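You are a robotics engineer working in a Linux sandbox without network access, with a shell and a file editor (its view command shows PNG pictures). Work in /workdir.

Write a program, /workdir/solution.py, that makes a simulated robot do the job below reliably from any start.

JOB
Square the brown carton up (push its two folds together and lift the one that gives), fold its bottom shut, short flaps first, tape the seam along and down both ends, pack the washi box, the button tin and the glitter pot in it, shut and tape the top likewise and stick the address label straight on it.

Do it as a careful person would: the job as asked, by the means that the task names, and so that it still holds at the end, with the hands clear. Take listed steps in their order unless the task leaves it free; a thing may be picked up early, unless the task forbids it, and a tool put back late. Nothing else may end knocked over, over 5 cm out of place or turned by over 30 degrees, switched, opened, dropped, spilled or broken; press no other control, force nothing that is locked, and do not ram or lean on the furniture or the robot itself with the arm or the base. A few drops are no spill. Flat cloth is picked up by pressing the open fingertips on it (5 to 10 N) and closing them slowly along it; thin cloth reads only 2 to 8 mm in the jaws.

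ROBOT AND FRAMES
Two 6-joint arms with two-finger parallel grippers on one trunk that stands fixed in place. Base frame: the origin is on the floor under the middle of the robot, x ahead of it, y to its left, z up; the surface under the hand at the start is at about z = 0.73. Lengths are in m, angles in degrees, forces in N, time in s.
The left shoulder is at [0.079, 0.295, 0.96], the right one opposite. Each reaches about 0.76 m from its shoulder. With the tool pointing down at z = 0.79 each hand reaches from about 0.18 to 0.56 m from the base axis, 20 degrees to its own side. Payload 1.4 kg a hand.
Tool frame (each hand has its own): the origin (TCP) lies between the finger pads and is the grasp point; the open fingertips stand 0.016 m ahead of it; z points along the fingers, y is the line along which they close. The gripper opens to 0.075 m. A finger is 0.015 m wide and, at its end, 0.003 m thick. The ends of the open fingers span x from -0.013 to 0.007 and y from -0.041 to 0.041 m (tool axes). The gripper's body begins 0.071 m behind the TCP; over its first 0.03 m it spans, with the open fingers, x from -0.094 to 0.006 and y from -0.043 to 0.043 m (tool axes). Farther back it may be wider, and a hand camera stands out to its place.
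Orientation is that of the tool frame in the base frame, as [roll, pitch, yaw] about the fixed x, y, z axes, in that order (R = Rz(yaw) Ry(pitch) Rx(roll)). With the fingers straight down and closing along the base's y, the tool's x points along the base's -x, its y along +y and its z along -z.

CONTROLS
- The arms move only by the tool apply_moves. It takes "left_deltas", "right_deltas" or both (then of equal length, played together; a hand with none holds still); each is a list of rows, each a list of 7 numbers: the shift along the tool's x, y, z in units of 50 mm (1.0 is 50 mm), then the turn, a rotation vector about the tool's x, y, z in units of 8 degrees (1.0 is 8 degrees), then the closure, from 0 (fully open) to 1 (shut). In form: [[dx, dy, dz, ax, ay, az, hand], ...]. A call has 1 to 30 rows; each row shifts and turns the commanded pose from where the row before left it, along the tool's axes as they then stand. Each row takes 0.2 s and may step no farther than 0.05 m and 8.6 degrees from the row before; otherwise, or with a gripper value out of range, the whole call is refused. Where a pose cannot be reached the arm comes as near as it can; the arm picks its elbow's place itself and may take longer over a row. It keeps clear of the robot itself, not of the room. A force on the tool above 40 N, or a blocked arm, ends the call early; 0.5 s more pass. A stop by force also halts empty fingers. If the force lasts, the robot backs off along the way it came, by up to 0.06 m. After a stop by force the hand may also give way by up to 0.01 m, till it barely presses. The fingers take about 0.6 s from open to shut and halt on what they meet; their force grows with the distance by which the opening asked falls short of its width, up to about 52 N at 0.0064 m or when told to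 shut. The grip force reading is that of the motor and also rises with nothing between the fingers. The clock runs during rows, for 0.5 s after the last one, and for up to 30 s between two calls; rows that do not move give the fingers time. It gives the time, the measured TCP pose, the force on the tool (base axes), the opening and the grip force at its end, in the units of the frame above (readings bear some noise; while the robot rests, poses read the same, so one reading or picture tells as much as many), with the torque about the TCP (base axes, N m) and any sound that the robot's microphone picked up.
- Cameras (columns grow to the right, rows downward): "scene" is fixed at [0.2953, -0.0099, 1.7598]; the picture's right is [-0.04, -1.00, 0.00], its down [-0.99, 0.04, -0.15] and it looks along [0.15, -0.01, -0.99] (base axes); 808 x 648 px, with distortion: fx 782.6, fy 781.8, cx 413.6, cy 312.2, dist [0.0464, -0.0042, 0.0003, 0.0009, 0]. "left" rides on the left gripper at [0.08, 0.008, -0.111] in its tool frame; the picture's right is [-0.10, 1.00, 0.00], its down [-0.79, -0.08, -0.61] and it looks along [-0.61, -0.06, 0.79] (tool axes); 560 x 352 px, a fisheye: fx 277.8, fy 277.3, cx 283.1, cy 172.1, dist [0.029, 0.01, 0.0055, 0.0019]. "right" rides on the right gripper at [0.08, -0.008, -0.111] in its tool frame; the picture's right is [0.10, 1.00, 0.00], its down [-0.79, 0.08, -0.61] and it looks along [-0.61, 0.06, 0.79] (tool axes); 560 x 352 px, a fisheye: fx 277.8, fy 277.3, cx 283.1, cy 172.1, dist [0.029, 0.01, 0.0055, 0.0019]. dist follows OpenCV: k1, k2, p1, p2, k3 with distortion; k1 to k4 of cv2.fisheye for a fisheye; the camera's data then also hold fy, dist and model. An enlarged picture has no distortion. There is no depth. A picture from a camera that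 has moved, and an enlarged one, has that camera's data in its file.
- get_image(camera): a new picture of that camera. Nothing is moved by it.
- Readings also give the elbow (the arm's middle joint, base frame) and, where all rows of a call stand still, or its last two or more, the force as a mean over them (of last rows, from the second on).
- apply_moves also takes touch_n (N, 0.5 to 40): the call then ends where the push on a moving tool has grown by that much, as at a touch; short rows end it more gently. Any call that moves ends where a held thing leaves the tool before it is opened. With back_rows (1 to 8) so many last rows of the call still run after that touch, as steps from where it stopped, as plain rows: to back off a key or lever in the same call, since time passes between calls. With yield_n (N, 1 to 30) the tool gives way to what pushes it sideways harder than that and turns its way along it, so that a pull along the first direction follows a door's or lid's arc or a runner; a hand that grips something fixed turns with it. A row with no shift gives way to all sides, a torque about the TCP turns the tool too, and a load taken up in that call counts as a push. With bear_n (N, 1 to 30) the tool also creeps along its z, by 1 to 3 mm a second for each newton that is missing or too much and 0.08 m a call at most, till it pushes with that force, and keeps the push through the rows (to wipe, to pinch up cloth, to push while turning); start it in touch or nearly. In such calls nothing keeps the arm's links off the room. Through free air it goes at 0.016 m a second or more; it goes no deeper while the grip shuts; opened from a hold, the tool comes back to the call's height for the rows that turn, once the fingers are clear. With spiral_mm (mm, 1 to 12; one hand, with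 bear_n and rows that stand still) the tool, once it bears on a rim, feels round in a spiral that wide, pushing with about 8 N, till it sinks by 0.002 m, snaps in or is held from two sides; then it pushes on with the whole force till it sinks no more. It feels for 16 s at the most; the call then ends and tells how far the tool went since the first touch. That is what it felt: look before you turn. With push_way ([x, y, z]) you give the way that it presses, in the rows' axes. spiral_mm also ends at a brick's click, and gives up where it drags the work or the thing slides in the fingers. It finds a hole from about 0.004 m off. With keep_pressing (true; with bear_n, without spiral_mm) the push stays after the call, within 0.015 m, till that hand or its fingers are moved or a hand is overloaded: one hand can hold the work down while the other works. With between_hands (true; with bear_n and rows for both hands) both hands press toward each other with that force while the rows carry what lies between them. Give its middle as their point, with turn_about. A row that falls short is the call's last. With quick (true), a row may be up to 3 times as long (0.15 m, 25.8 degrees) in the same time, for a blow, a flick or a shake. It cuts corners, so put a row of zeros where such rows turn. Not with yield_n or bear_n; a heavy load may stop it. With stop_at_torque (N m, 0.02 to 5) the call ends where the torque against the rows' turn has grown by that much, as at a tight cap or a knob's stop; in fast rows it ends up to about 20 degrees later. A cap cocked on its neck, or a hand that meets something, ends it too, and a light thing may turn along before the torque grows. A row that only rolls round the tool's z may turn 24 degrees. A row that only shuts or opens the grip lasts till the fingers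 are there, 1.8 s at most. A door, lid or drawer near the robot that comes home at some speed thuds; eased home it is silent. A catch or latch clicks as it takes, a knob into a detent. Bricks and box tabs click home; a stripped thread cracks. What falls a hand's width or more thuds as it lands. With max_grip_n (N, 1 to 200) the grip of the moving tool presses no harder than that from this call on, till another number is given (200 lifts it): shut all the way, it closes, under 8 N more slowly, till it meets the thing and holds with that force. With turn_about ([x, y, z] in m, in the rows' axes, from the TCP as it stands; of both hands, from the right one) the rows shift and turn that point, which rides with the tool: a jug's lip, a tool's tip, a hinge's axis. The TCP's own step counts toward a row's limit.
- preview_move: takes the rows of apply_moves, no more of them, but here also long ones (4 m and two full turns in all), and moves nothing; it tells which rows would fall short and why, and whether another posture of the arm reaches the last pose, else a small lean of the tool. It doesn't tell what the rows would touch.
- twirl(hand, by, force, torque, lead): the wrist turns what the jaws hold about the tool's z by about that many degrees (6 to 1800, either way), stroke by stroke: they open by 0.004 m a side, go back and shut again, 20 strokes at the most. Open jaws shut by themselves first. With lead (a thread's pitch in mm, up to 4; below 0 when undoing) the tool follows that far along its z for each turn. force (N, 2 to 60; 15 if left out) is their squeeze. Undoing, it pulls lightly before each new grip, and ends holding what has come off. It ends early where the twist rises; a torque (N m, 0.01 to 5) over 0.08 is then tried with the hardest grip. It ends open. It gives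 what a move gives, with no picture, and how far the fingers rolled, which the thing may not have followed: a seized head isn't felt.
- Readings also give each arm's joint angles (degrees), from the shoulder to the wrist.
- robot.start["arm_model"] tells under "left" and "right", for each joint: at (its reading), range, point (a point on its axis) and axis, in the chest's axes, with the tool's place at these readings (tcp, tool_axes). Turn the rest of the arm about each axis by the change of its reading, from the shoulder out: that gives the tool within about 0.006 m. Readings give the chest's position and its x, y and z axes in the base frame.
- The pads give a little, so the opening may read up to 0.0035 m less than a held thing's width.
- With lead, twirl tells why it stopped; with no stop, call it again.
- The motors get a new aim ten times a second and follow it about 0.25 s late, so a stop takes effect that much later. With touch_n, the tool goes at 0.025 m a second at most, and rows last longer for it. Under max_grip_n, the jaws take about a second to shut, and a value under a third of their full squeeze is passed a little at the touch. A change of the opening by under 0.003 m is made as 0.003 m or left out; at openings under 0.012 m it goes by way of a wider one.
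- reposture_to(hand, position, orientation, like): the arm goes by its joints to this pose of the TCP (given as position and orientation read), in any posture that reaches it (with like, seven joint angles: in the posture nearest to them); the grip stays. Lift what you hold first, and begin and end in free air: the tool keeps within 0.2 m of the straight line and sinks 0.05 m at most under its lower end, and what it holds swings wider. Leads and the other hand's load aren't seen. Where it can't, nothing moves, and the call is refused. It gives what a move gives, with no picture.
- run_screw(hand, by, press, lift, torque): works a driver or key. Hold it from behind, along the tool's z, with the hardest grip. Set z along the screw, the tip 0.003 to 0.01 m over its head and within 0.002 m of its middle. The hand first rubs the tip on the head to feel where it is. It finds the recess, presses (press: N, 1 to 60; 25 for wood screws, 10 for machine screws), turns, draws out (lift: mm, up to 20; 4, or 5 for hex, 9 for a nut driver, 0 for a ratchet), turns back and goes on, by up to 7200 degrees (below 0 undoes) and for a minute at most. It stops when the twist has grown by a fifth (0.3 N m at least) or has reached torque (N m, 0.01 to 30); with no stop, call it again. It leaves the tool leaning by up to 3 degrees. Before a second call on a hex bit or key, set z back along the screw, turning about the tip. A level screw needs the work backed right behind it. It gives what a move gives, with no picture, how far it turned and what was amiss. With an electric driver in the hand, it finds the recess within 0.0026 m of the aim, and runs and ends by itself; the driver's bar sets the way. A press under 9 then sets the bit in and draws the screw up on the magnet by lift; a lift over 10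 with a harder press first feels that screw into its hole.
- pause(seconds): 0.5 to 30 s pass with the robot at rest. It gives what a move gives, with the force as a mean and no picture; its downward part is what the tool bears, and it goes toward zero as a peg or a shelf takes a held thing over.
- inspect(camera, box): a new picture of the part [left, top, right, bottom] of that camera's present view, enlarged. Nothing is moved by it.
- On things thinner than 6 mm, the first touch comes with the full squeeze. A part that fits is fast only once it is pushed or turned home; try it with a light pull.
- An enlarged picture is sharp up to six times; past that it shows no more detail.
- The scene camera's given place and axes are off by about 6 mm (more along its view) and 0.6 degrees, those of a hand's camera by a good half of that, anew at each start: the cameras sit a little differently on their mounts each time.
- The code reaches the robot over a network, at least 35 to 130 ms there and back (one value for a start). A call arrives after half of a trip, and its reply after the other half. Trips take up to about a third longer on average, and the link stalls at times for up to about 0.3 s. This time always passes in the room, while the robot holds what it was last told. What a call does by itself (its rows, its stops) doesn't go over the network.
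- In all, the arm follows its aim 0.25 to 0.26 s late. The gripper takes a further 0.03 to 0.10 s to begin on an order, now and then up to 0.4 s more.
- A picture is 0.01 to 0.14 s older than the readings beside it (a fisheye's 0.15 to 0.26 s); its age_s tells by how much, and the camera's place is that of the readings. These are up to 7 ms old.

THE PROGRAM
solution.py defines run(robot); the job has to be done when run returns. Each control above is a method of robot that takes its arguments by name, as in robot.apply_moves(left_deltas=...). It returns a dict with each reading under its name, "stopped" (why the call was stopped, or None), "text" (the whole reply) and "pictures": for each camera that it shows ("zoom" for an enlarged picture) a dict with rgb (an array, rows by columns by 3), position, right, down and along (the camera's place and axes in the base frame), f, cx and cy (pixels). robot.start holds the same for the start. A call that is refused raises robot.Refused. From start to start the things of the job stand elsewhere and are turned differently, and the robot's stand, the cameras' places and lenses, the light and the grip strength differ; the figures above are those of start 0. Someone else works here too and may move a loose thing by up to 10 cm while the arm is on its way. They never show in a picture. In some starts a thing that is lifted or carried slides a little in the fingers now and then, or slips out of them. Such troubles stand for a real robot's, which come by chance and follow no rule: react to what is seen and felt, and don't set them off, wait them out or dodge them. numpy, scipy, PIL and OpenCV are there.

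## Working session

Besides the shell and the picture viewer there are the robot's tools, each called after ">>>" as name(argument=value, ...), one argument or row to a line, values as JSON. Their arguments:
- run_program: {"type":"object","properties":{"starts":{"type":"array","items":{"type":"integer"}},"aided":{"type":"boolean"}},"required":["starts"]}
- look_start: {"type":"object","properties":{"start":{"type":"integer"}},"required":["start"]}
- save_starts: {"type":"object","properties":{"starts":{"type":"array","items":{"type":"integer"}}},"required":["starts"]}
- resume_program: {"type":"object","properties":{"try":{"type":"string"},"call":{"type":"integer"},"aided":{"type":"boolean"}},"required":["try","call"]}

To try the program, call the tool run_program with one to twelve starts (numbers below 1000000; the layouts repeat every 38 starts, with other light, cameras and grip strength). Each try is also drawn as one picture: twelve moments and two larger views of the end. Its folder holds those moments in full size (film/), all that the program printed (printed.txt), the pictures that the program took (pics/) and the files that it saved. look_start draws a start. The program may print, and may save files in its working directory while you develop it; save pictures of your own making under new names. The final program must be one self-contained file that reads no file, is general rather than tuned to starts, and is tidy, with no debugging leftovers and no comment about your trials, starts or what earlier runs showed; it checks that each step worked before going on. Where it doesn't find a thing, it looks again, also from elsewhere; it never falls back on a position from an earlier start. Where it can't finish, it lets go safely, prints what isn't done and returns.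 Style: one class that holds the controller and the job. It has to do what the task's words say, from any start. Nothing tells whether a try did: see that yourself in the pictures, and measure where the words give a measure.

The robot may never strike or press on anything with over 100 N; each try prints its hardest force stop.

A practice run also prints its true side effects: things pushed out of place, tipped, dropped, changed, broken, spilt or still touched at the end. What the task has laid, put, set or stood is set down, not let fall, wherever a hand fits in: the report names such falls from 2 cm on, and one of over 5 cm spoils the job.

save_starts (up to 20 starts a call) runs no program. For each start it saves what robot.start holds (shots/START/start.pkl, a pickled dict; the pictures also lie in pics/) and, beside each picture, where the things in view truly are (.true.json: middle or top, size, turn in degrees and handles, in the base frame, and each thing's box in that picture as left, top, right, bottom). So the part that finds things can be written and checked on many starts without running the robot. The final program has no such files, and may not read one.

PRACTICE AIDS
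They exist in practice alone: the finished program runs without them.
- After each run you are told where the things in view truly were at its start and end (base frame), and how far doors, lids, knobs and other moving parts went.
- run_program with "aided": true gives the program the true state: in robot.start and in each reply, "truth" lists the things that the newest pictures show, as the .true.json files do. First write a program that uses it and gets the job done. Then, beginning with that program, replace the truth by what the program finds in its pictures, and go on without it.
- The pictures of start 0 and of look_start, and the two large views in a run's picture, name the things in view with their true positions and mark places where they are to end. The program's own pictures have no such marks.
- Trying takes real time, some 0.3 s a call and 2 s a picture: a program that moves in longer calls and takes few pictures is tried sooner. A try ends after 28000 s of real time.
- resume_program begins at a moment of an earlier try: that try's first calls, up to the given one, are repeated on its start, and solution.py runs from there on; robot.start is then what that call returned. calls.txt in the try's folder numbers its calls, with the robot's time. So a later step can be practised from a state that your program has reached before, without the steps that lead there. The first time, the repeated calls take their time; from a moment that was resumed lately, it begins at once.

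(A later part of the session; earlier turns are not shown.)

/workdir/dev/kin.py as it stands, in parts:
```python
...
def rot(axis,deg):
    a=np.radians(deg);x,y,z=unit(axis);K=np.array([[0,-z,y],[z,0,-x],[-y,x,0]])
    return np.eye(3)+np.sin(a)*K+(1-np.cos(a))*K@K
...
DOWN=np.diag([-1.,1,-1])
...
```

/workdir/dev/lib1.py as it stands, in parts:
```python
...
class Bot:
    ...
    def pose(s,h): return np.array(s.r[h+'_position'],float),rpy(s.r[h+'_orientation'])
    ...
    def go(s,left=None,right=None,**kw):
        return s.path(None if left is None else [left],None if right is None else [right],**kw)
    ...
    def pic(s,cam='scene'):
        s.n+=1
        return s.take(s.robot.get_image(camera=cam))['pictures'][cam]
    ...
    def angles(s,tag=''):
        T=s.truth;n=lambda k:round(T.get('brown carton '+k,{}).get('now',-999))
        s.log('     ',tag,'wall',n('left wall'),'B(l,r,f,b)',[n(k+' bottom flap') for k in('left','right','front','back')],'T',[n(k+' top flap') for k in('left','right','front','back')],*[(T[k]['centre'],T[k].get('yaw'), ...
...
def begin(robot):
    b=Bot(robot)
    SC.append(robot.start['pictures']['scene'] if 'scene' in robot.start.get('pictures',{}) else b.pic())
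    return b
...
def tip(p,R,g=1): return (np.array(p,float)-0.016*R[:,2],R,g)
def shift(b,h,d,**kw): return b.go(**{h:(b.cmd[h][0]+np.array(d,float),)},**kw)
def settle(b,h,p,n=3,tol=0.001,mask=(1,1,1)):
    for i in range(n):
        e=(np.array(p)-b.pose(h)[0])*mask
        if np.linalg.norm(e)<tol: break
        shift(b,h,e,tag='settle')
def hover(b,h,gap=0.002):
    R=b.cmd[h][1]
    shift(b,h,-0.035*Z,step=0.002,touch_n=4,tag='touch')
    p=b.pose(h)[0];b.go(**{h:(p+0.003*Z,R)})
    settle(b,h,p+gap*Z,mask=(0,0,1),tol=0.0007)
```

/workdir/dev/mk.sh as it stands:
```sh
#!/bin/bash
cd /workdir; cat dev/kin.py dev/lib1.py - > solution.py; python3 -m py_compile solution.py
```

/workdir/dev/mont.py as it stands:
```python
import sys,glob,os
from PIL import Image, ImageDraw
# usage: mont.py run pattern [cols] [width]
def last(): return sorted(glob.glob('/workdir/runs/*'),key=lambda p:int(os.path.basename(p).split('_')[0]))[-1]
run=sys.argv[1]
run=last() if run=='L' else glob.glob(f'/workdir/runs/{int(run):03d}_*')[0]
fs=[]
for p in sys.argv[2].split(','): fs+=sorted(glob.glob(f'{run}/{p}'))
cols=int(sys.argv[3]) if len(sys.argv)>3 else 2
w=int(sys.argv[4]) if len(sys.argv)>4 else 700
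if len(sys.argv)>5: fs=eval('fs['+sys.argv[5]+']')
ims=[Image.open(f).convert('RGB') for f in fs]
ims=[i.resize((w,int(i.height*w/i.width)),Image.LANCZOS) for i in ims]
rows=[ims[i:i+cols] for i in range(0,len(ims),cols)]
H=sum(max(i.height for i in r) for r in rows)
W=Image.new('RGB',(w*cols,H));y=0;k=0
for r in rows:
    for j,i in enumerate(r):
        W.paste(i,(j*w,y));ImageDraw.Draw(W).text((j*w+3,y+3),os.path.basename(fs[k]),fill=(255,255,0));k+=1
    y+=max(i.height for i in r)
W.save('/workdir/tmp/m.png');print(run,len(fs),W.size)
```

```bash
cd /workdir; dev/lg 70 150; python3 dev/mont.py L 'pics/0*.png' 4 450 3:
```

```text
runs/012_start26
  1 4.8  l  [459  83 865] e [-4 -1  1] [ 0  1 -1] F [-6  2  1] o 0.0 q [27, 29, 96, 29, 92, 26] 
  1 4.8  r  [ 449 -388  862] e [ 1 -2 -1] [-1  0 -1] F [-5  2  0] o 0.0 q [-25, 32, 94, 43, 56, -14] 
  2 6.3  l  [458  83 762] e [-5  1  2] [ 1  1 -1] F [ 0 -1  3] o 0.0 q [27, 41, 103, 10, 92, 26] 
  2 6.3  r  [ 444 -386  759] e [-4  0  1] [0 1 0] F [0 0 1] o 0.0 q [-25, 44, 101, 26, 56, -14] 
  3 8.8 touch l  [462  81 749] e [0 0 0] [0 0 0] F [-3  3  1] o 0.0 q [27, 43, 103, 7, 92, 26] stopped in row 9 (left hand): the force on the tool cha
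  4 9.5  l  [461  81 749] e [-1  1 -3] [0 0 0] F [ 3 -2 -1] o 0.0 q [27, 43, 104, 7, 92, 26] 
  5 10.3 settle l  [460  82 750] e [-1  1 -4] [0 0 0] F [ 4 -2 -3] o 0.0 q [27, 42, 104, 7, 92, 27] 
  6 11.1 settle l  [461  82 751] e [-1  1 -5] [0 0 0] F [ 1  0 -3] o 0.0 q [27, 42, 104, 7, 92, 27] 
  7 13.6 touch r  [ 446 -386  747] e [0 0 0] [0 0 0] F [-1  0  3] o 0.0 q [-25, 46, 101, 24, 56, -14] stopped in row 10 (right hand): the force on the
  8 14.4  r  [ 446 -387  747] e [ 0  0 -3] [0 0 0] F [ 3 -2 -1] o 0.0 q [-25, 46, 101, 24, 56, -14] 
  9 15.3 settle r  [ 446 -387  749] e [ 0 -1 -3] [0 0 0] F [ 2  0 -4] o 0.0 q [-25, 46, 101, 24, 56, -15] 
 10 17.3  l  [461  32 753] e [ 1  1 -2] [ 0 -1 -1] F [-4  4  2] o 0.0 q [33, 46, 97, 10, 94, 31] 
       wall 2 B(l,r,f,b) [0, -999, 0, 0] T [0, -999, 0, 0] ([0.464, -0.077, 0.732], -92.0, 0)
 11 19.3  r  [ 446 -354  750] e [-1  1 -2] [0 0 0] F [ 3 -2 -3] o 0.0 q [-21, 44, 106, 19, 56, -10] 
       wall 2 B(l,r,f,b) [0, -999, 0, 0] T [0, -999, 0, 0] ([0.464, -0.077, 0.732], -92.0, 0)
 15 20.5  r  [ 447 -350  749] e [ 0 -3 -3] [-1  0  0] F [ 3 -4 -2] o 0.0 q [-20, 43, 107, 17, 57, -9] 
 15 20.5  l  [460  34 753] e [ 0  3 -3] [0 0 0] F [-5  3  3] o 0.0 q [33, 46, 96, 11, 95, 31] 
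       wall 2 B(l,r,f,b) [0, 0, 0, 0] T [0, -999, 0, 0] ([0.464, -0.075, 0.732], -91.0, 0)
 16 21.4  r  [ 448 -346  748] e [ 1 -8 -4] [-2  0  0] F [ 2 -6 -2] o 0.0 q [-19, 43, 108, 16, 58, -8] 
 16 21.4  l  [461  36 752] e [ 0  5 -3] [1 0 0] F [-4  4  2] o 0.0 q [32, 46, 96, 11, 96, 31] 
       wall 2 B(l,r,f,b) [0, 0, 0, 0] T [0, -999, 0, 0] ([0.464, -0.072, 0.732], -91.0, 0)
 17 22.4  r  [ 449 -341  747] e [  2 -11  -4] [-3  0  0] F [ 2 -5 -2] o 0.0 q [-18, 42, 109, 14, 60, -7] 
 17 22.4  l  [460  40 751] e [-1  9 -5] [2 0 1] F [-2  5  2] o 0.0 q [32, 46, 96, 12, 96, 31] 
       wall 2 B(l,r,f,b) [0, 0, 0, 0] T [0, -999, 0, 0] ([0.47, -0.068, 0.732], -92.0, 0)
 18 23.4  r  [ 451 -337  746] e [  3 -15  -5] [-4 -1  0] F [ 2 -9  1] o 0.0 q [-17, 42, 110, 13, 61, -6] 
 18 23.4  l  [460  43 750] e [ 0 12 -5] [3 0 1] F [-3  6  3] o 0.0 q [32, 46, 96, 12, 97, 31] 
       wall 2 B(l,r,f,b) [0, 0, 0, 0] T [0, -999, 0, 0] ([0.471, -0.065, 0.732], -92.0, 0)
 22 24.6  r  [ 453 -339  750] e [  3 -10  -4] [-3 -1  0] F [-2  0  1] o 0.0 q [-17, 42, 108, 14, 60, -6] 
      3 wall 2 B(l,r,f,b) [0, 0, 0, 0] T [0, -999, 0, 0] ([0.472, -0.065, 0.733], -92.0, 1)
 23 25.7  r  [ 453 -338  759] e [  3 -10  -6] [-3 -1  0] F [ 1 -3 -4] o 0.0 q [-17, 40, 108, 16, 60, -6] 
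      8 wall 2 B(l,r,f,b) [0, 0, 0, 0] T [0, -999, 0, 0] ([0.472, -0.065, 0.735], -92.0, 2)
 24 27.1  r  [ 454 -337  774] e [  4 -12  -7] [-4 -1  0] F [ 1 -5 -3] o 0.0 q [-17, 38, 108, 18, 60, -6] 
      15 wall 2 B(l,r,f,b) [0, 0, 0, 0] T [0, -999, 0, 0] ([0.472, -0.065, 0.74], -92.0, 4)
 25 28.6  r  [ 456 -334  798] e [  5 -12  -7] [-4 -1  0] F [ 1 -5 -2] o 0.0 q [-16, 34, 107, 22, 60, -6] 
      25 wall 2 B(l,r,f,b) [0, 0, 0, 0] T [0, -999, 0, 0] ([0.472, -0.064, 0.747], -91.0, 8)
 27 30.9  r  [ 460 -324  828] e [ 10 -22  -8] [-6 -3  0] F [  1 -10   0] o 0.0 q [-14, 29, 107, 24, 63, -3] 
      40 wall 2 B(l,r,f,b) [0, 0, 0, 0] T [0, -999, 0, 0] ([0.474, -0.06, 0.756], -91.0, 13)
 28 33.5  r  [ 469 -300  859] e [ 17 -36  -8] [-10  -5  -1] F [  1 -15   1] o 0.0 q [-9, 24, 107, 25, 69, 1] 
      60 wall 2 B(l,r,f,b) [0, 0, 0, 0] T [0, -999, 0, 0] ([0.479, -0.045, 0.765], -89.0, 18)
 30 36.1  r  [ 481 -272  876] e [ 27 -54  -8] [-15  -7  -3] F [  2 -23   7] o 0.0 q [-2, 21, 107, 23, 77, 7] 
      80 wall 2 B(l,r,f,b) [0, 0, 0, 0] T [0, -999, 0, 0] ([0.482, -0.024, 0.771], -87.0, 21)
 31 38.3  r  [ 490 -247  878] e [ 35 -65  -7] [-18  -9  -5] F [  5 -26   9] o 0.0 q [3, 21, 107, 21, 83, 11] 
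      95 wall 2 B(l,r,f,b) [0, 0, 0, 0] T [0, -999, 0, 0] ([0.483, -0.002, 0.772], -85.0, 21)
 32 40.3  r  [ 492 -254  874] e [0 0 0] [0 0 0] F [-1 -4  1] o 0.0 q [6, 21, 107, 20, 92, 11] stopped in row 5 (right hand): the arm was blocked (hand
      105 wall 2 B(l,r,f,b) [0, 0, 0, 0] T [0, -999, 0, 0] ([0.483, -0.002, 0.77], -85.0, 21)
 34 42.6  r  [ 452 -310  902] e [ 2  5 -4] [1 0 0] F [-4  2 -1] o 0.0 q [-14, 24, 99, 42, 57, -2]  stops so far:1
       wall 2 B(l,r,f,b) [0, 0, 0, 0] T [0, -999, 0, 0] ([0.481, -0.014, 0.732], -85.0, 0)
       wall 2 B(l,r,f,b) [0, 0, 0, 0] T [0, -999, 0, 0] ([0.481, -0.014, 0.732], -85.0, 0)
/workdir/runs/012_start26 11 (1800, 1080)
```

View /workdir/tmp/m.png

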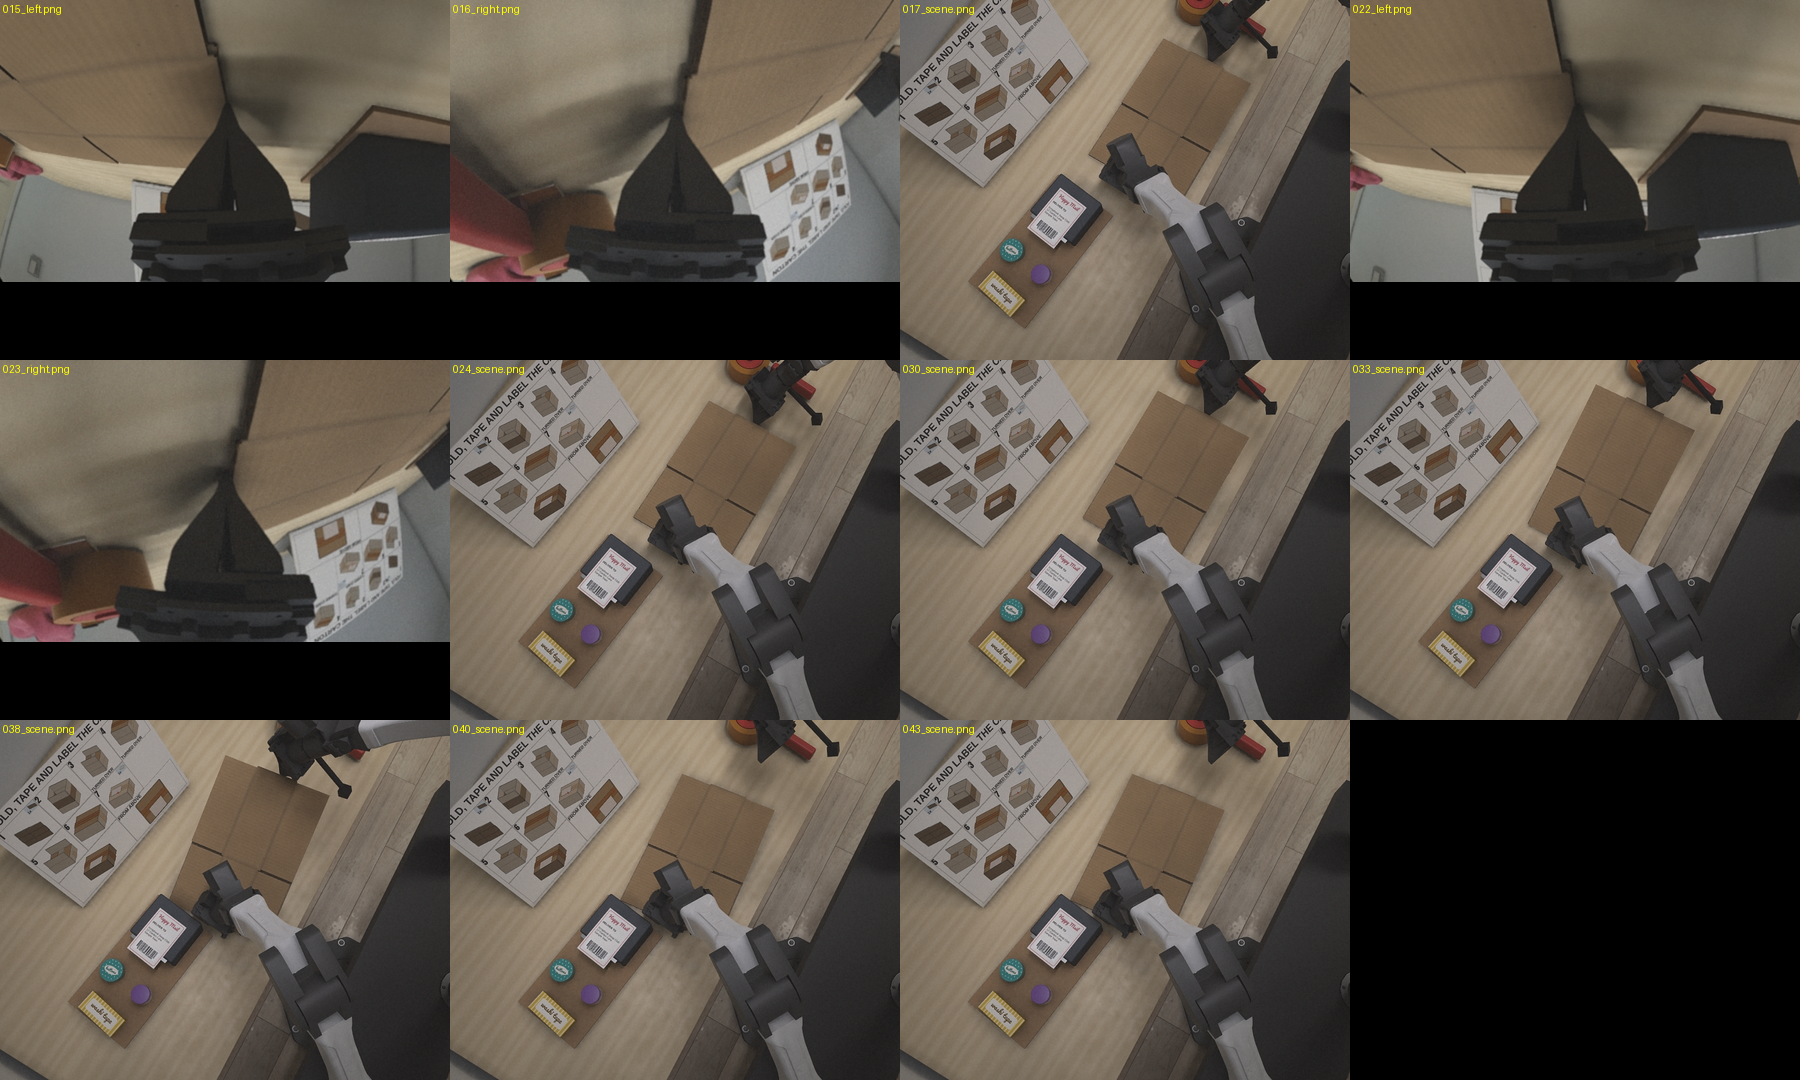

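```bash
cd /workdir; dev/mk.sh <<'E'
def run(robot):
    b=begin(robot)
    c=np.array([0.465,-0.049,0.73]);C=rot(Z,-2);ey=C@Y
    RL=C@rot(X,-10)@rot(Y,-25)@DOWN;RR=C@rot(X,3)@rot(Y,-15)@DOWN
    lf=c+0.11*ey
    b.go(left=tip(lf+0.02*ey+0.12*Z,RL),right=tip(c-0.37*ey+0.12*Z,RR))
    b.go(left=tip(lf+0.018*ey+0.015*Z,RL),right=tip(c-0.37*ey+0.015*Z,RR))
    hover(b,'left');hover(b,'right',0.004)
    shift(b,'left',-0.09*ey,step=0.008);b.angles()
    c=np.array(b.truth['brown carton']['centre']);c[2]=0.73
    lf=c+0.11*ey;hinge=c-0.11*ey+0.003*Z;rf=c-0.27*ey
    RL=C@rot(X,-35)@rot(Y,-20)@DOWN
    b.go(left=tip(lf+0.012*ey+0.018*Z,RL));hover(b,'left',0.001)
    shift(b,'right',ey*((rf-b.pose('right')[0])@ey-0.004),step=0.005);b.angles()
    for i in range(6):
        b.go(right=(b.cmd['right'][0]+ey*0.01+0.0005*Z,),left=(b.cmd['left'][0]-ey*0.01+0.002*Z,),step=0.005);b.angles()
        if b.truth['brown carton left wall']['now']>4: break
    b.pic('left');b.pic('right');b.pic()
    for i in range(5):
        shift(b,'right',ey*0.004+0.012*Z,step=0.005);b.angles()
    b.pic()
E
```

```text
(no output)
```

>>> run_program(
  starts=[26],
  aided=true,
)

```text
start 26: the program ran to its end; ended at 40 s after 33 calls; force stops 0; side effects: none; picture: runs/013_start26/film.png
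truly, at the start (base frame, m): brown carton middle [0.465, -0.049, 0.732], turned -92.0 degrees; washi box middle [0.589, 0.405, 0.75], turned 169.0 degrees; brown carton inside top [0.422, -0.048, 0.813], turned -92.0 degrees; button tin middle [0.621, 0.315, 0.752], turned -178.0 degrees; glitter pot middle [0.532, 0.327, 0.761], turned 172.0 degrees; address label middle [0.561, 0.205, 0.811], turned 172.0 degrees; brown carton left bottom flap middle [0.381, -0.017, 0.738], turned to 0.0 degrees (shut 90.0, open 0.0); brown carton front bottom flap middle [0.376, -0.047, 0.732], turned to 0.0 degrees (shut 90.0, open 0.0); brown carton back bottom flap middle [0.371, -0.206, 0.741], turned to 0.0 degrees (shut 90.0, open 0.0); brown carton left wall middle [0.466, -0.019, 0.738], turned to 2.0 degrees (shut 90.0, open 0.0); brown carton back wall middle [0.459, -0.209, 0.741], turned to 178.0 degrees (shut 90.0, open 0.0); brown carton left top flap middle [0.55, -0.022, 0.738], turned to 0.0 degrees (shut 90.0, open 0.0); brown carton front top flap middle [0.553, -0.052, 0.732], turned to 0.0 degrees (shut 90.0, open 0.0); brown carton back top flap middle [0.548, -0.212, 0.741], turned to 0.0 degrees (shut 90.0, open 0.0); label feeder middle [0.557, 0.179, 0.773], turned 172.0 degrees
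truly, at the end (base frame, m): brown carton middle [0.469, -0.062, 0.732], turned -92.0 degrees; washi box middle [0.589, 0.405, 0.75], turned 169.0 degrees; brown carton inside top [0.427, -0.06, 0.813], turned -92.0 degrees; button tin middle [0.621, 0.315, 0.752], turned -178.0 degrees; glitter pot middle [0.532, 0.327, 0.761], turned 172.0 degrees; address label middle [0.561, 0.205, 0.811], turned 172.0 degrees; brown carton left wall middle [0.47, -0.032, 0.738], turned to 2.0 degrees (shut 90.0, open 0.0); brown carton left bottom flap middle [0.386, -0.029, 0.738], turned to 0.0 degrees (shut 90.0, open 0.0); brown carton front bottom flap middle [0.381, -0.059, 0.732], turned to 0.0 degrees (shut 90.0, open 0.0); brown carton left top flap middle [0.555, -0.035, 0.738], turned to 0.0 degrees (shut 90.0, open 0.0); brown carton front top flap middle [0.558, -0.065, 0.732], turned to 0.0 degrees (shut 90.0, open 0.0); brown carton back wall middle [0.463, -0.222, 0.741], turned to 178.0 degrees (shut 90.0, open 0.0); brown carton back bottom flap middle [0.375, -0.219, 0.741], turned to 0.0 degrees (shut 90.0, open 0.0); brown carton back top flap middle [0.552, -0.225, 0.741], turned to 0.0 degrees (shut 90.0, open 0.0); red tape gun middle [0.514, -0.48, 0.759], turned -10.0 degrees; label feeder middle [0.557, 0.179, 0.773], turned 172.0 degrees
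truly, parts that move: brown carton left bottom flap turns from 90 (shut) to 0 (open) degrees: 0 at the start, 0 to 0 on the way, 0 at the end; brown carton front bottom flap turns from 90 (shut) to 0 (open) degrees: 0 at the start, 0 to 0 on the way, 0 at the end; brown carton back bottom flap turns from 90 (shut) to 0 (open) degrees: 0 at the start, 0 to 0 on the way, 0 at the end; brown carton left wall turns from 90 (shut) to 0 (open) degrees: 2 at the start, 2 to 2 on the way, 2 at the end; brown carton back wall turns from 90 (shut) to 0 (open) degrees: 178 at the start, 178 to 178 on the way, 178 at the end; brown carton left top flap turns from 90 (shut) to 0 (open) degrees: 0 at the start, 0 to 0 on the way, 0 at the end; brown carton front top flap turns from 90 (shut) to 0 (open) degrees: 0 at the start, 0 to 0 on the way, 0 at the end; brown carton back top flap turns from 90 (shut) to 0 (open) degrees: 0 at the start, 0 to 0 on the way, 0 at the end
```

```bash
cd /workdir; dev/lg 34 110; python3 dev/mont.py L 'pics/0*.png' 4 450 3:
```

```text
runs/013_start26
 14 22.9  l  [463  12 756] e [ 2  0 -1] [0 0 0] F [-2  1 -1] o 0.0 q [26, 48, 102, -5, 69, 37] 
 15 23.7 settle l  [462  12 756] e [ 2 -1  0] [0 0 0] F [-3  1  1] o 0.0 q [26, 48, 102, -5, 69, 37] 
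 16 24.4 settle l  [464  12 756] e [ 3 -1  2] [0 0 0] F [-4  1  3] o 0.0 q [26, 48, 102, -5, 69, 37] 
 17 25.2 settle l  [464  12 756] e [ 3 -1  3] [0 0 0] F [-3  2  3] o 0.0 q [26, 48, 102, -5, 69, 37] 
 18 26.9  r  [ 445 -391  748] e [-2  0 -3] [0 0 0] F [ 5 -1 -3] o 0.0 q [-15, 41, 104, 21, 84, -12] 
       wall 2 B(l,r,f,b) [0, -999, 0, 0] T [0, -999, 0, 0] ([0.463, -0.119, 0.732], -92.0, 0)
 19 28.1  l  [462   2 758] e [ 2 -1  3] [-1  0  0] F [-4  2  2] o 0.0 q [27, 48, 101, -5, 69, 38] 
 19 28.1  r  [ 446 -384  748] e [-1 -2 -3] [0 0 0] F [ 5 -2 -2] o 0.0 q [-13, 41, 105, 20, 85, -10] 
       wall 2 B(l,r,f,b) [0, -999, 0, 0] T [0, -999, 0, 0] ([0.463, -0.113, 0.732], -91.0, 0)
 20 29.3  l  [462 -10 760] e [ 2 -2  3] [-1  0 -1] F [-3  2  1] o 0.0 q [28, 48, 100, -4, 70, 39] 
 20 29.3  r  [ 446 -374  749] e [-2 -2 -3] [0 0 0] F [ 6 -2 -2] o 0.0 q [-12, 40, 106, 20, 85, -9] 
       wall 2 B(l,r,f,b) [0, -999, 0, 0] T [0, -999, 0, 0] ([0.465, -0.103, 0.732], -92.0, 0)
 21 30.4  l  [461 -19 763] e [ 2 -2  4] [-1  0 -1] F [-5  3  1] o 0.0 q [29, 49, 98, -4, 70, 40] 
 21 30.4  r  [ 447 -364  749] e [-1 -2 -4] [0 0 0] F [ 4 -2 -2] o 0.0 q [-10, 40, 106, 20, 85, -8] 
       wall 2 B(l,r,f,b) [0, -999, 0, 0] T [0, -999, 0, 0] ([0.466, -0.093, 0.732], -92.0, 0)
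 22 31.6  l  [461 -29 765] e [ 1 -1  4] [-1  0 -1] F [-4  3  2] o 0.0 q [30, 49, 97, -3, 71, 41] 
 22 31.6  r  [ 448 -354  750] e [-1 -2 -3] [0 0 0] F [ 5 -3 -3] o 0.0 q [-9, 40, 106, 20, 86, -6] 
       wall 2 B(l,r,f,b) [0, -999, 0, 0] T [0, -999, 0, 0] ([0.467, -0.083, 0.732], -92.0, 0)
 23 32.8  l  [460 -39 767] e [ 1 -2  4] [-1  0 -1] F [-4  2  2] o 0.0 q [32, 50, 96, -2, 72, 42] 
 23 32.8  r  [ 448 -344  750] e [-1 -2 -3] [0 0 0] F [ 4 -1 -2] o 0.0 q [-8, 39, 107, 20, 86, -5] 
       wall 2 B(l,r,f,b) [0, -999, 0, 0] T [0, -999, 0, 0] ([0.468, -0.073, 0.732], -92.0, 0)
 24 34.0  l  [460 -49 768] e [ 1 -2  3] [-1  0 -1] F [-4  2  2] o 0.0 q [33, 50, 94, -2, 72, 42] 
 24 34.0  r  [ 448 -334  751] e [-1 -2 -3] [0 0 0] F [ 5 -1 -2] o 0.0 q [-6, 39, 107, 20, 86, -3] 
       wall 2 B(l,r,f,b) [0, -999, 0, 0] T [0, -999, 0, 0] ([0.469, -0.063, 0.732], -92.0, 0)
 28 35.4  r  [ 452 -330  762] e [ 2 -3 -4] [0 0 0] F [ 0  0 -2] o 0.0 q [-6, 38, 107, 21, 86, -3] 
       wall 2 B(l,r,f,b) [0, 0, 0, 0] T [0, -999, 0, 0] ([0.469, -0.062, 0.732], -92.0, 0)
 29 36.5  r  [ 451 -325  774] e [ 1 -2 -4] [0 0 0] F [ 1  0 -2] o 0.0 q [-5, 36, 106, 23, 87, -2] 
       wall 2 B(l,r,f,b) [0, 0, 0, 0] T [0, -999, 0, 0] ([0.469, -0.062, 0.732], -92.0, 0)
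 30 37.7  r  [ 451 -321  786] e [ 1 -2 -4] [0 0 0] F [ 0 -1 -3] o 0.0 q [-4, 34, 106, 25, 87, -2] 
       wall 2 B(l,r,f,b) [0, 0, 0, 0] T [0, -999, 0, 0] ([0.469, -0.062, 0.732], -92.0, 0)
 31 38.9  r  [ 451 -316  797] e [ 1 -1 -5] [0 0 0] F [ 1  0 -3] o 0.0 q [-4, 33, 105, 27, 87, -1] 
       wall 2 B(l,r,f,b) [0, 0, 0, 0] T [0, -999, 0, 0] ([0.469, -0.062, 0.732], -92.0, 0)
 32 40.0  r  [ 452 -313  810] e [ 2 -1 -4] [0 0 0] F [ 0 -1 -2] o 0.0 q [-3, 31, 104, 29, 87, 0] 
       wall 2 B(l,r,f,b) [0, 0, 0, 0] T [0, -999, 0, 0] ([0.469, -0.062, 0.732], -92.0, 0)
/workdir/runs/013_start26 4 (1800, 360)
```

View /workdir/tmp/m.png

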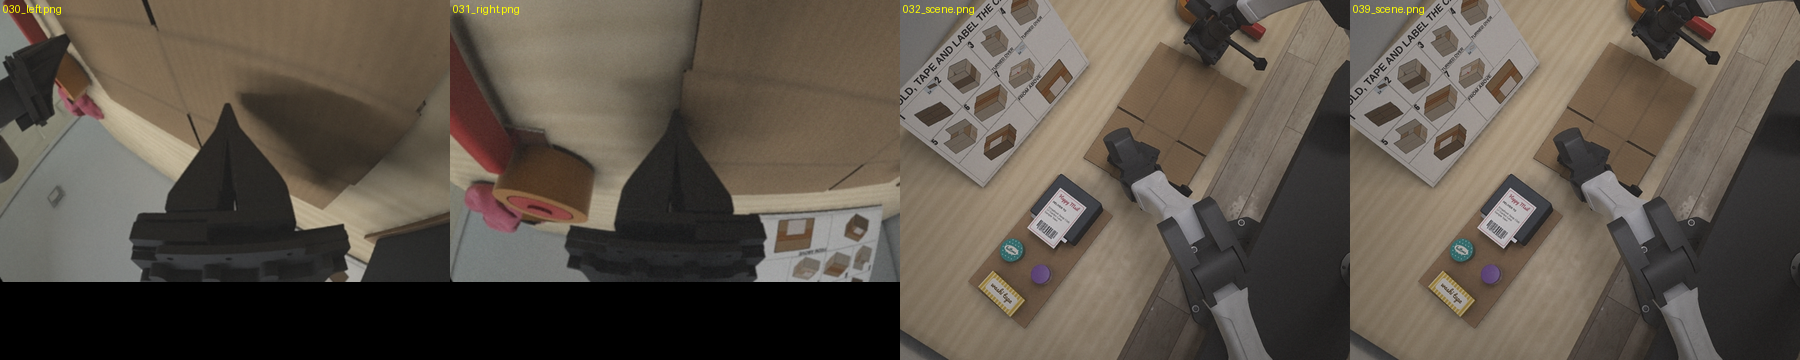

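```bash
cd /workdir; cat >> dev/lib1.py <<'E'
def plant(b,h,lag=0.004,n=10,d=-Z,st=0.004):
    e0=None
    for i in range(n):
        shift(b,h,st*d,tag='plant')
        e=(b.cmd[h][0]-b.pose(h)[0])@d
        e0=e if e0 is None else min(e0,e+0.001)
        if i and e-e0>lag: return True
    return False
def hover(b,h,gap=0.002):
    plant(b,h)
    p=b.pose(h)[0]+0.001*Z
    shift(b,h,(p[2]+gap+0.002-b.cmd[h][0][2])*Z)
    settle(b,h,p+gap*Z,mask=(0,0,1),tol=0.0007)
E
dev/mk.sh <<'E'
def run(robot):
    b=begin(robot)
    c=np.array([0.465,-0.049,0.73]);C=rot(Z,-2);ey=C@Y
    RL=C@rot(X,-10)@rot(Y,-25)@DOWN;RR=C@rot(X,3)@rot(Y,-15)@DOWN
    lf=c+0.11*ey
    b.go(left=tip(lf+0.02*ey+0.12*Z,RL),right=tip(c-0.37*ey+0.12*Z,RR))
    b.go(left=tip(lf+0.018*ey+0.012*Z,RL),right=tip(c-0.37*ey+0.012*Z,RR))
    hover(b,'left');hover(b,'right',0.004)
    shift(b,'left',-0.09*ey,step=0.008);b.angles()
    c=np.array(b.truth['brown carton']['centre']);c[2]=0.73
    lf=c+0.11*ey;hinge=c-0.11*ey+0.003*Z;rf=c-0.27*ey
    RL=C@rot(X,-30)@rot(Y,-20)@DOWN
    b.go(left=tip(lf+0.012*ey+0.012*Z,RL));plant(b,'left')
    shift(b,'right',ey*((rf-b.pose('right')[0])@ey+0.004),step=0.005);b.angles()
    for i in range(7):
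        b.go(right=(b.cmd['right'][0]+ey*0.012+0.0005*Z,),left=(b.cmd['left'][0]-ey*0.004,),step=0.005);b.angles()
        if b.truth['brown carton left wall']['now']>4: break
    b.pic('left');b.pic('right');b.pic()
    for i in range(5):
        shift(b,'right',ey*0.002+0.012*Z,step=0.005);b.angles()
    b.pic()
E
```

```text
(no output)
```

>>> run_program(
  starts=[26],
  aided=true,
)

```text
start 26: the program ran to its end; ended at 39 s after 36 calls; force stops 1, the hardest at 40 N; side effects: swap carton is still touched; swap carton back is still touched; picture: runs/014_start26/film.png
truly, at the start (base frame, m): brown carton middle [0.465, -0.049, 0.732], turned -92.0 degrees; washi box middle [0.589, 0.405, 0.75], turned 169.0 degrees; brown carton inside top [0.422, -0.048, 0.813], turned -92.0 degrees; button tin middle [0.621, 0.315, 0.752], turned -178.0 degrees; glitter pot middle [0.532, 0.327, 0.761], turned 172.0 degrees; address label middle [0.561, 0.205, 0.811], turned 172.0 degrees; brown carton left bottom flap middle [0.381, -0.017, 0.738], turned to 0.0 degrees (shut 90.0, open 0.0); brown carton front bottom flap middle [0.376, -0.047, 0.732], turned to 0.0 degrees (shut 90.0, open 0.0); brown carton back bottom flap middle [0.371, -0.206, 0.741], turned to 0.0 degrees (shut 90.0, open 0.0); brown carton left wall middle [0.466, -0.019, 0.738], turned to 2.0 degrees (shut 90.0, open 0.0); brown carton back wall middle [0.459, -0.209, 0.741], turned to 178.0 degrees (shut 90.0, open 0.0); brown carton left top flap middle [0.55, -0.022, 0.738], turned to 0.0 degrees (shut 90.0, open 0.0); brown carton front top flap middle [0.553, -0.052, 0.732], turned to 0.0 degrees (shut 90.0, open 0.0); brown carton back top flap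 middle [0.548, -0.212, 0.741], turned to 0.0 degrees (shut 90.0, open 0.0); label feeder middle [0.557, 0.179, 0.773], turned 172.0 degrees
truly, at the end (base frame, m): brown carton middle [0.465, -0.101, 0.749], turned -91.0 degrees; washi box middle [0.589, 0.405, 0.75], turned 169.0 degrees; brown carton inside top [0.423, -0.088, 0.83], turned -91.0 degrees; button tin middle [0.621, 0.315, 0.752], turned -178.0 degrees; glitter pot middle [0.532, 0.327, 0.761], turned 172.0 degrees; address label middle [0.561, 0.205, 0.811], turned 172.0 degrees; brown carton left wall middle [0.466, -0.069, 0.756], turned to 5.7 degrees (shut 90.0, open 0.0); brown carton right bottom flap middle [0.376, -0.286, 0.786], turned to -0.0 degrees (shut 90.0, open 0.0); brown carton back wall middle [0.462, -0.255, 0.793], turned to 174.3 degrees (shut 90.0, open 0.0); brown carton left bottom flap middle [0.381, -0.067, 0.756], turned to -0.0 degrees (shut 90.0, open 0.0); brown carton left top flap middle [0.551, -0.071, 0.756], turned to -0.0 degrees (shut 90.0, open 0.0); brown carton back bottom flap middle [0.373, -0.254, 0.793], turned to -0.0 degrees (shut 90.0, open 0.0); brown carton front bottom flap middle [0.376, -0.099, 0.749], turned to 0.0 degrees (shut 90.0, open 0.0); brown carton front top flap middle [0.554, -0.103, 0.749], turned to 0.0 degrees (shut 90.0, open 0.0); brown carton back top flap middle [0.551, -0.257, 0.793], turned to -0.0 degrees (shut 90.0, open 0.0); red tape gun middle [0.514, -0.48, 0.759], turned -10.0 degrees
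truly, parts that move: brown carton left bottom flap turns from 90 (shut) to 0 (open) degrees: 0 at the start, 0 to 0 on the way, -0 at the end; brown carton front bottom flap turns from 90 (shut) to 0 (open) degrees: 0 at the start, 0 to 0 on the way, 0 at the end; brown carton back bottom flap turns from 90 (shut) to 0 (open) degrees: 0 at the start, 0 to 0 on the way, -0 at the end; brown carton left wall turns from 90 (shut) to 0 (open) degrees: 2 at the start, 2 to 6.3 on the way, 5.7 at the end; brown carton back wall turns from 90 (shut) to 0 (open) degrees: 178 at the start, 173.7 to 178 on the way, 174.3 at the end; brown carton left top flap turns from 90 (shut) to 0 (open) degrees: 0 at the start, 0 to 0 on the way, -0 at the end; brown carton front top flap turns from 90 (shut) to 0 (open) degrees: 0 at the start, 0 to 0 on the way, 0 at the end; brown carton back top flap turns from 90 (shut) to 0 (open) degrees: 0 at the start, 0 to 0 on the way, -0 at the end
```

```bash
cd /workdir; dev/lg 38 100; python3 dev/mont.py L 'pics/0*.png' 4 450 3:
```

```text
runs/014_start26
       wall 2 B(l,r,f,b) [0, -999, 0, 0] T [0, -999, 0, 0] ([0.463, -0.118, 0.732], -91.0, 0)
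 16 19.9  l  [460  16 750] e [-2  4 -5] [2 0 1] F [ 4 -1 -3] o 0.0 q [28, 48, 99, 2, 75, 36] 
 17 20.7 plant l  [461  12 751] e [-1  1  0] [1 0 0] F [-3  1  2] o 0.0 q [28, 48, 99, 1, 74, 36] 
 18 21.4 plant l  [461  13 748] e [-1  1  1] [1 0 0] F [0 1 3] o 0.0 q [28, 48, 99, 1, 74, 36] 
 19 22.2 plant l  [461  12 747] e [-1  1  4] [0 0 0] F [-4  4  9] o 0.0 q [27, 49, 99, 0, 74, 36] 
 20 24.4  r  [ 446 -384  748] e [-3 -1 -2] [0 0 1] F [ 6 -2 -2] o 0.0 q [-14, 41, 105, 21, 84, -11] 
       wall 2 B(l,r,f,b) [0, -999, 0, 0] T [0, -999, 0, 0] ([0.463, -0.114, 0.732], -91.0, 0)
 21 25.5  l  [460  11 746] e [-2  3  3] [0 1 0] F [-7 10 12] o 0.0 q [28, 49, 99, 1, 74, 36] 
 21 25.5  r  [ 447 -373  749] e [-3 -2 -2] [0 1 1] F [ 4 -2 -2] o 0.0 q [-12, 40, 105, 21, 85, -10] 
       wall 2 B(l,r,f,b) [0, -999, 0, 0] T [0, -999, 0, 0] ([0.464, -0.103, 0.732], -92.0, 0)
 22 26.7  l  [460  10 746] e [-2  6  3] [1 1 0] F [-7 13 16] o 0.0 q [28, 49, 98, 2, 74, 36] 
 22 26.7  r  [ 448 -371  750] e [ -2 -12  -2] [-3  0  1] F [ 4 -6 -3] o 0.0 q [-10, 40, 106, 20, 88,
       wall 2 B(l,r,f,b) [0, -999, 0, 0] T [0, -999, 0, 0] ([0.465, -0.102, 0.732], -91.0, 0)
 23 27.8  l  [460   9 746] e [-2 10  3] [2 1 0] F [-7 15 19] o 0.0 q [28, 49, 98, 3, 75, 36] 
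 23 27.8  r  [ 449 -370  751] e [ -2 -22  -1] [-6  1  1] F [  4 -10  -2] o 0.0 q [-9, 40, 106, 19, 9
       wall 2 B(l,r,f,b) [0, -999, 0, 0] T [0, -999, 0, 0] ([0.465, -0.102, 0.733], -91.0, 0)
 24 29.0  l  [459   8 746] e [-2 13  3] [2 1 0] F [-5 18 24] o 0.0 q [28, 49, 97, 4, 76, 36] 
 24 29.0  r  [ 450 -368  753] e [ -1 -33   0] [-9  0  1] F [  3 -14  -2] o 0.0 q [-7, 39, 107, 19, 9
       wall 2 B(l,r,f,b) [0, -999, 0, 0] T [0, -999, 0, 0] ([0.465, -0.102, 0.733], -91.0, 1)
 25 30.2  l  [459   8 745] e [-3 16  2] [3 1 0] F [-7 21 25] o 0.0 q [29, 50, 96, 5, 76, 36] 
 25 30.2  r  [ 450 -366  754] e [ -1 -43   1] [-12   1   1] F [  3 -18  -2] o 0.0 q [-6, 39, 107, 18
       wall 2 B(l,r,f,b) [0, -999, 0, 0] T [0, -999, 0, 0] ([0.465, -0.102, 0.734], -91.0, 1)
 26 31.4  l  [459   7 746] e [-3 19  3] [4 2 0] F [-8 23 28] o 0.0 q [29, 50, 96, 6, 77, 36] 
 26 31.4  r  [ 450 -365  757] e [ -2 -54   4] [-15   0   1] F [  4 -21  -1] o 0.0 q [-4, 39, 107, 18
       wall 2 B(l,r,f,b) [0, -999, 0, 0] T [0, -999, 0, 0] ([0.465, -0.102, 0.735], -91.0, 1)
 27 32.7  l  [461   9 748] e [0 0 0] [0 0 0] F [2 6 8] o 0.0 q [29, 50, 95, 7, 78, 36] stopped in ro
 27 32.7  r  [ 450 -370  760] e [0 0 0] [0 0 0] F [ 0 -3  0] o 0.0 q [-4, 39, 107, 18, 104, -6] stop
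       wall 6 B(l,r,f,b) [0, -999, 0, 0] T [0, -999, 0, 0] ([0.465, -0.103, 0.732], -91.0, 0)
 31 34.1  r  [ 450 -369  769] e [ 0 -2 -3] [0 0 0] F [ 0 -4 -4] o 0.0 q [-3, 37, 107, 20, 104, -6]  
       wall 6 B(l,r,f,b) [0, -999, 0, 0] T [0, -999, 0, 0] ([0.465, -0.103, 0.734], -91.0, 1)
 32 35.4  r  [ 450 -368  781] e [ 0 -2 -3] [0 0 0] F [ 0 -4 -3] o 0.0 q [-3, 36, 107, 22, 105, -6]  
       wall 6 B(l,r,f,b) [0, -999, 0, 0] T [0, -999, 0, 0] ([0.465, -0.102, 0.738], -91.0, 3)
 33 36.5  r  [ 450 -366  793] e [ 1 -3 -3] [0 0 1] F [ 0 -5 -4] o 0.0 q [-3, 34, 106, 24, 105, -6]  
       wall 6 B(l,r,f,b) [0, -999, 0, 0] T [0, -999, 0, 0] ([0.465, -0.102, 0.742], -91.0, 5)
 34 37.7  r  [ 450 -365  805] e [ 0 -3 -3] [0 0 1] F [ 0 -3 -3] o 0.0 q [-3, 33, 105, 27, 105, -6]  
       wall 6 B(l,r,f,b) [0, -999, 0, 0] T [0, -999, 0, 0] ([0.465, -0.102, 0.745], -91.0, 7)
 35 38.9  r  [ 450 -363  817] e [ 1 -3 -3] [0 0 1] F [ 0 -3 -2] o 0.0 q [-2, 31, 104, 29, 105, -6]  
       wall 6 B(l,r,f,b) [0, -999, 0, 0] T [0, -999, 0, 0] ([0.465, -0.101, 0.749], -91.0, 9)
/workdir/runs/014_start26 4 (1800, 360)
```

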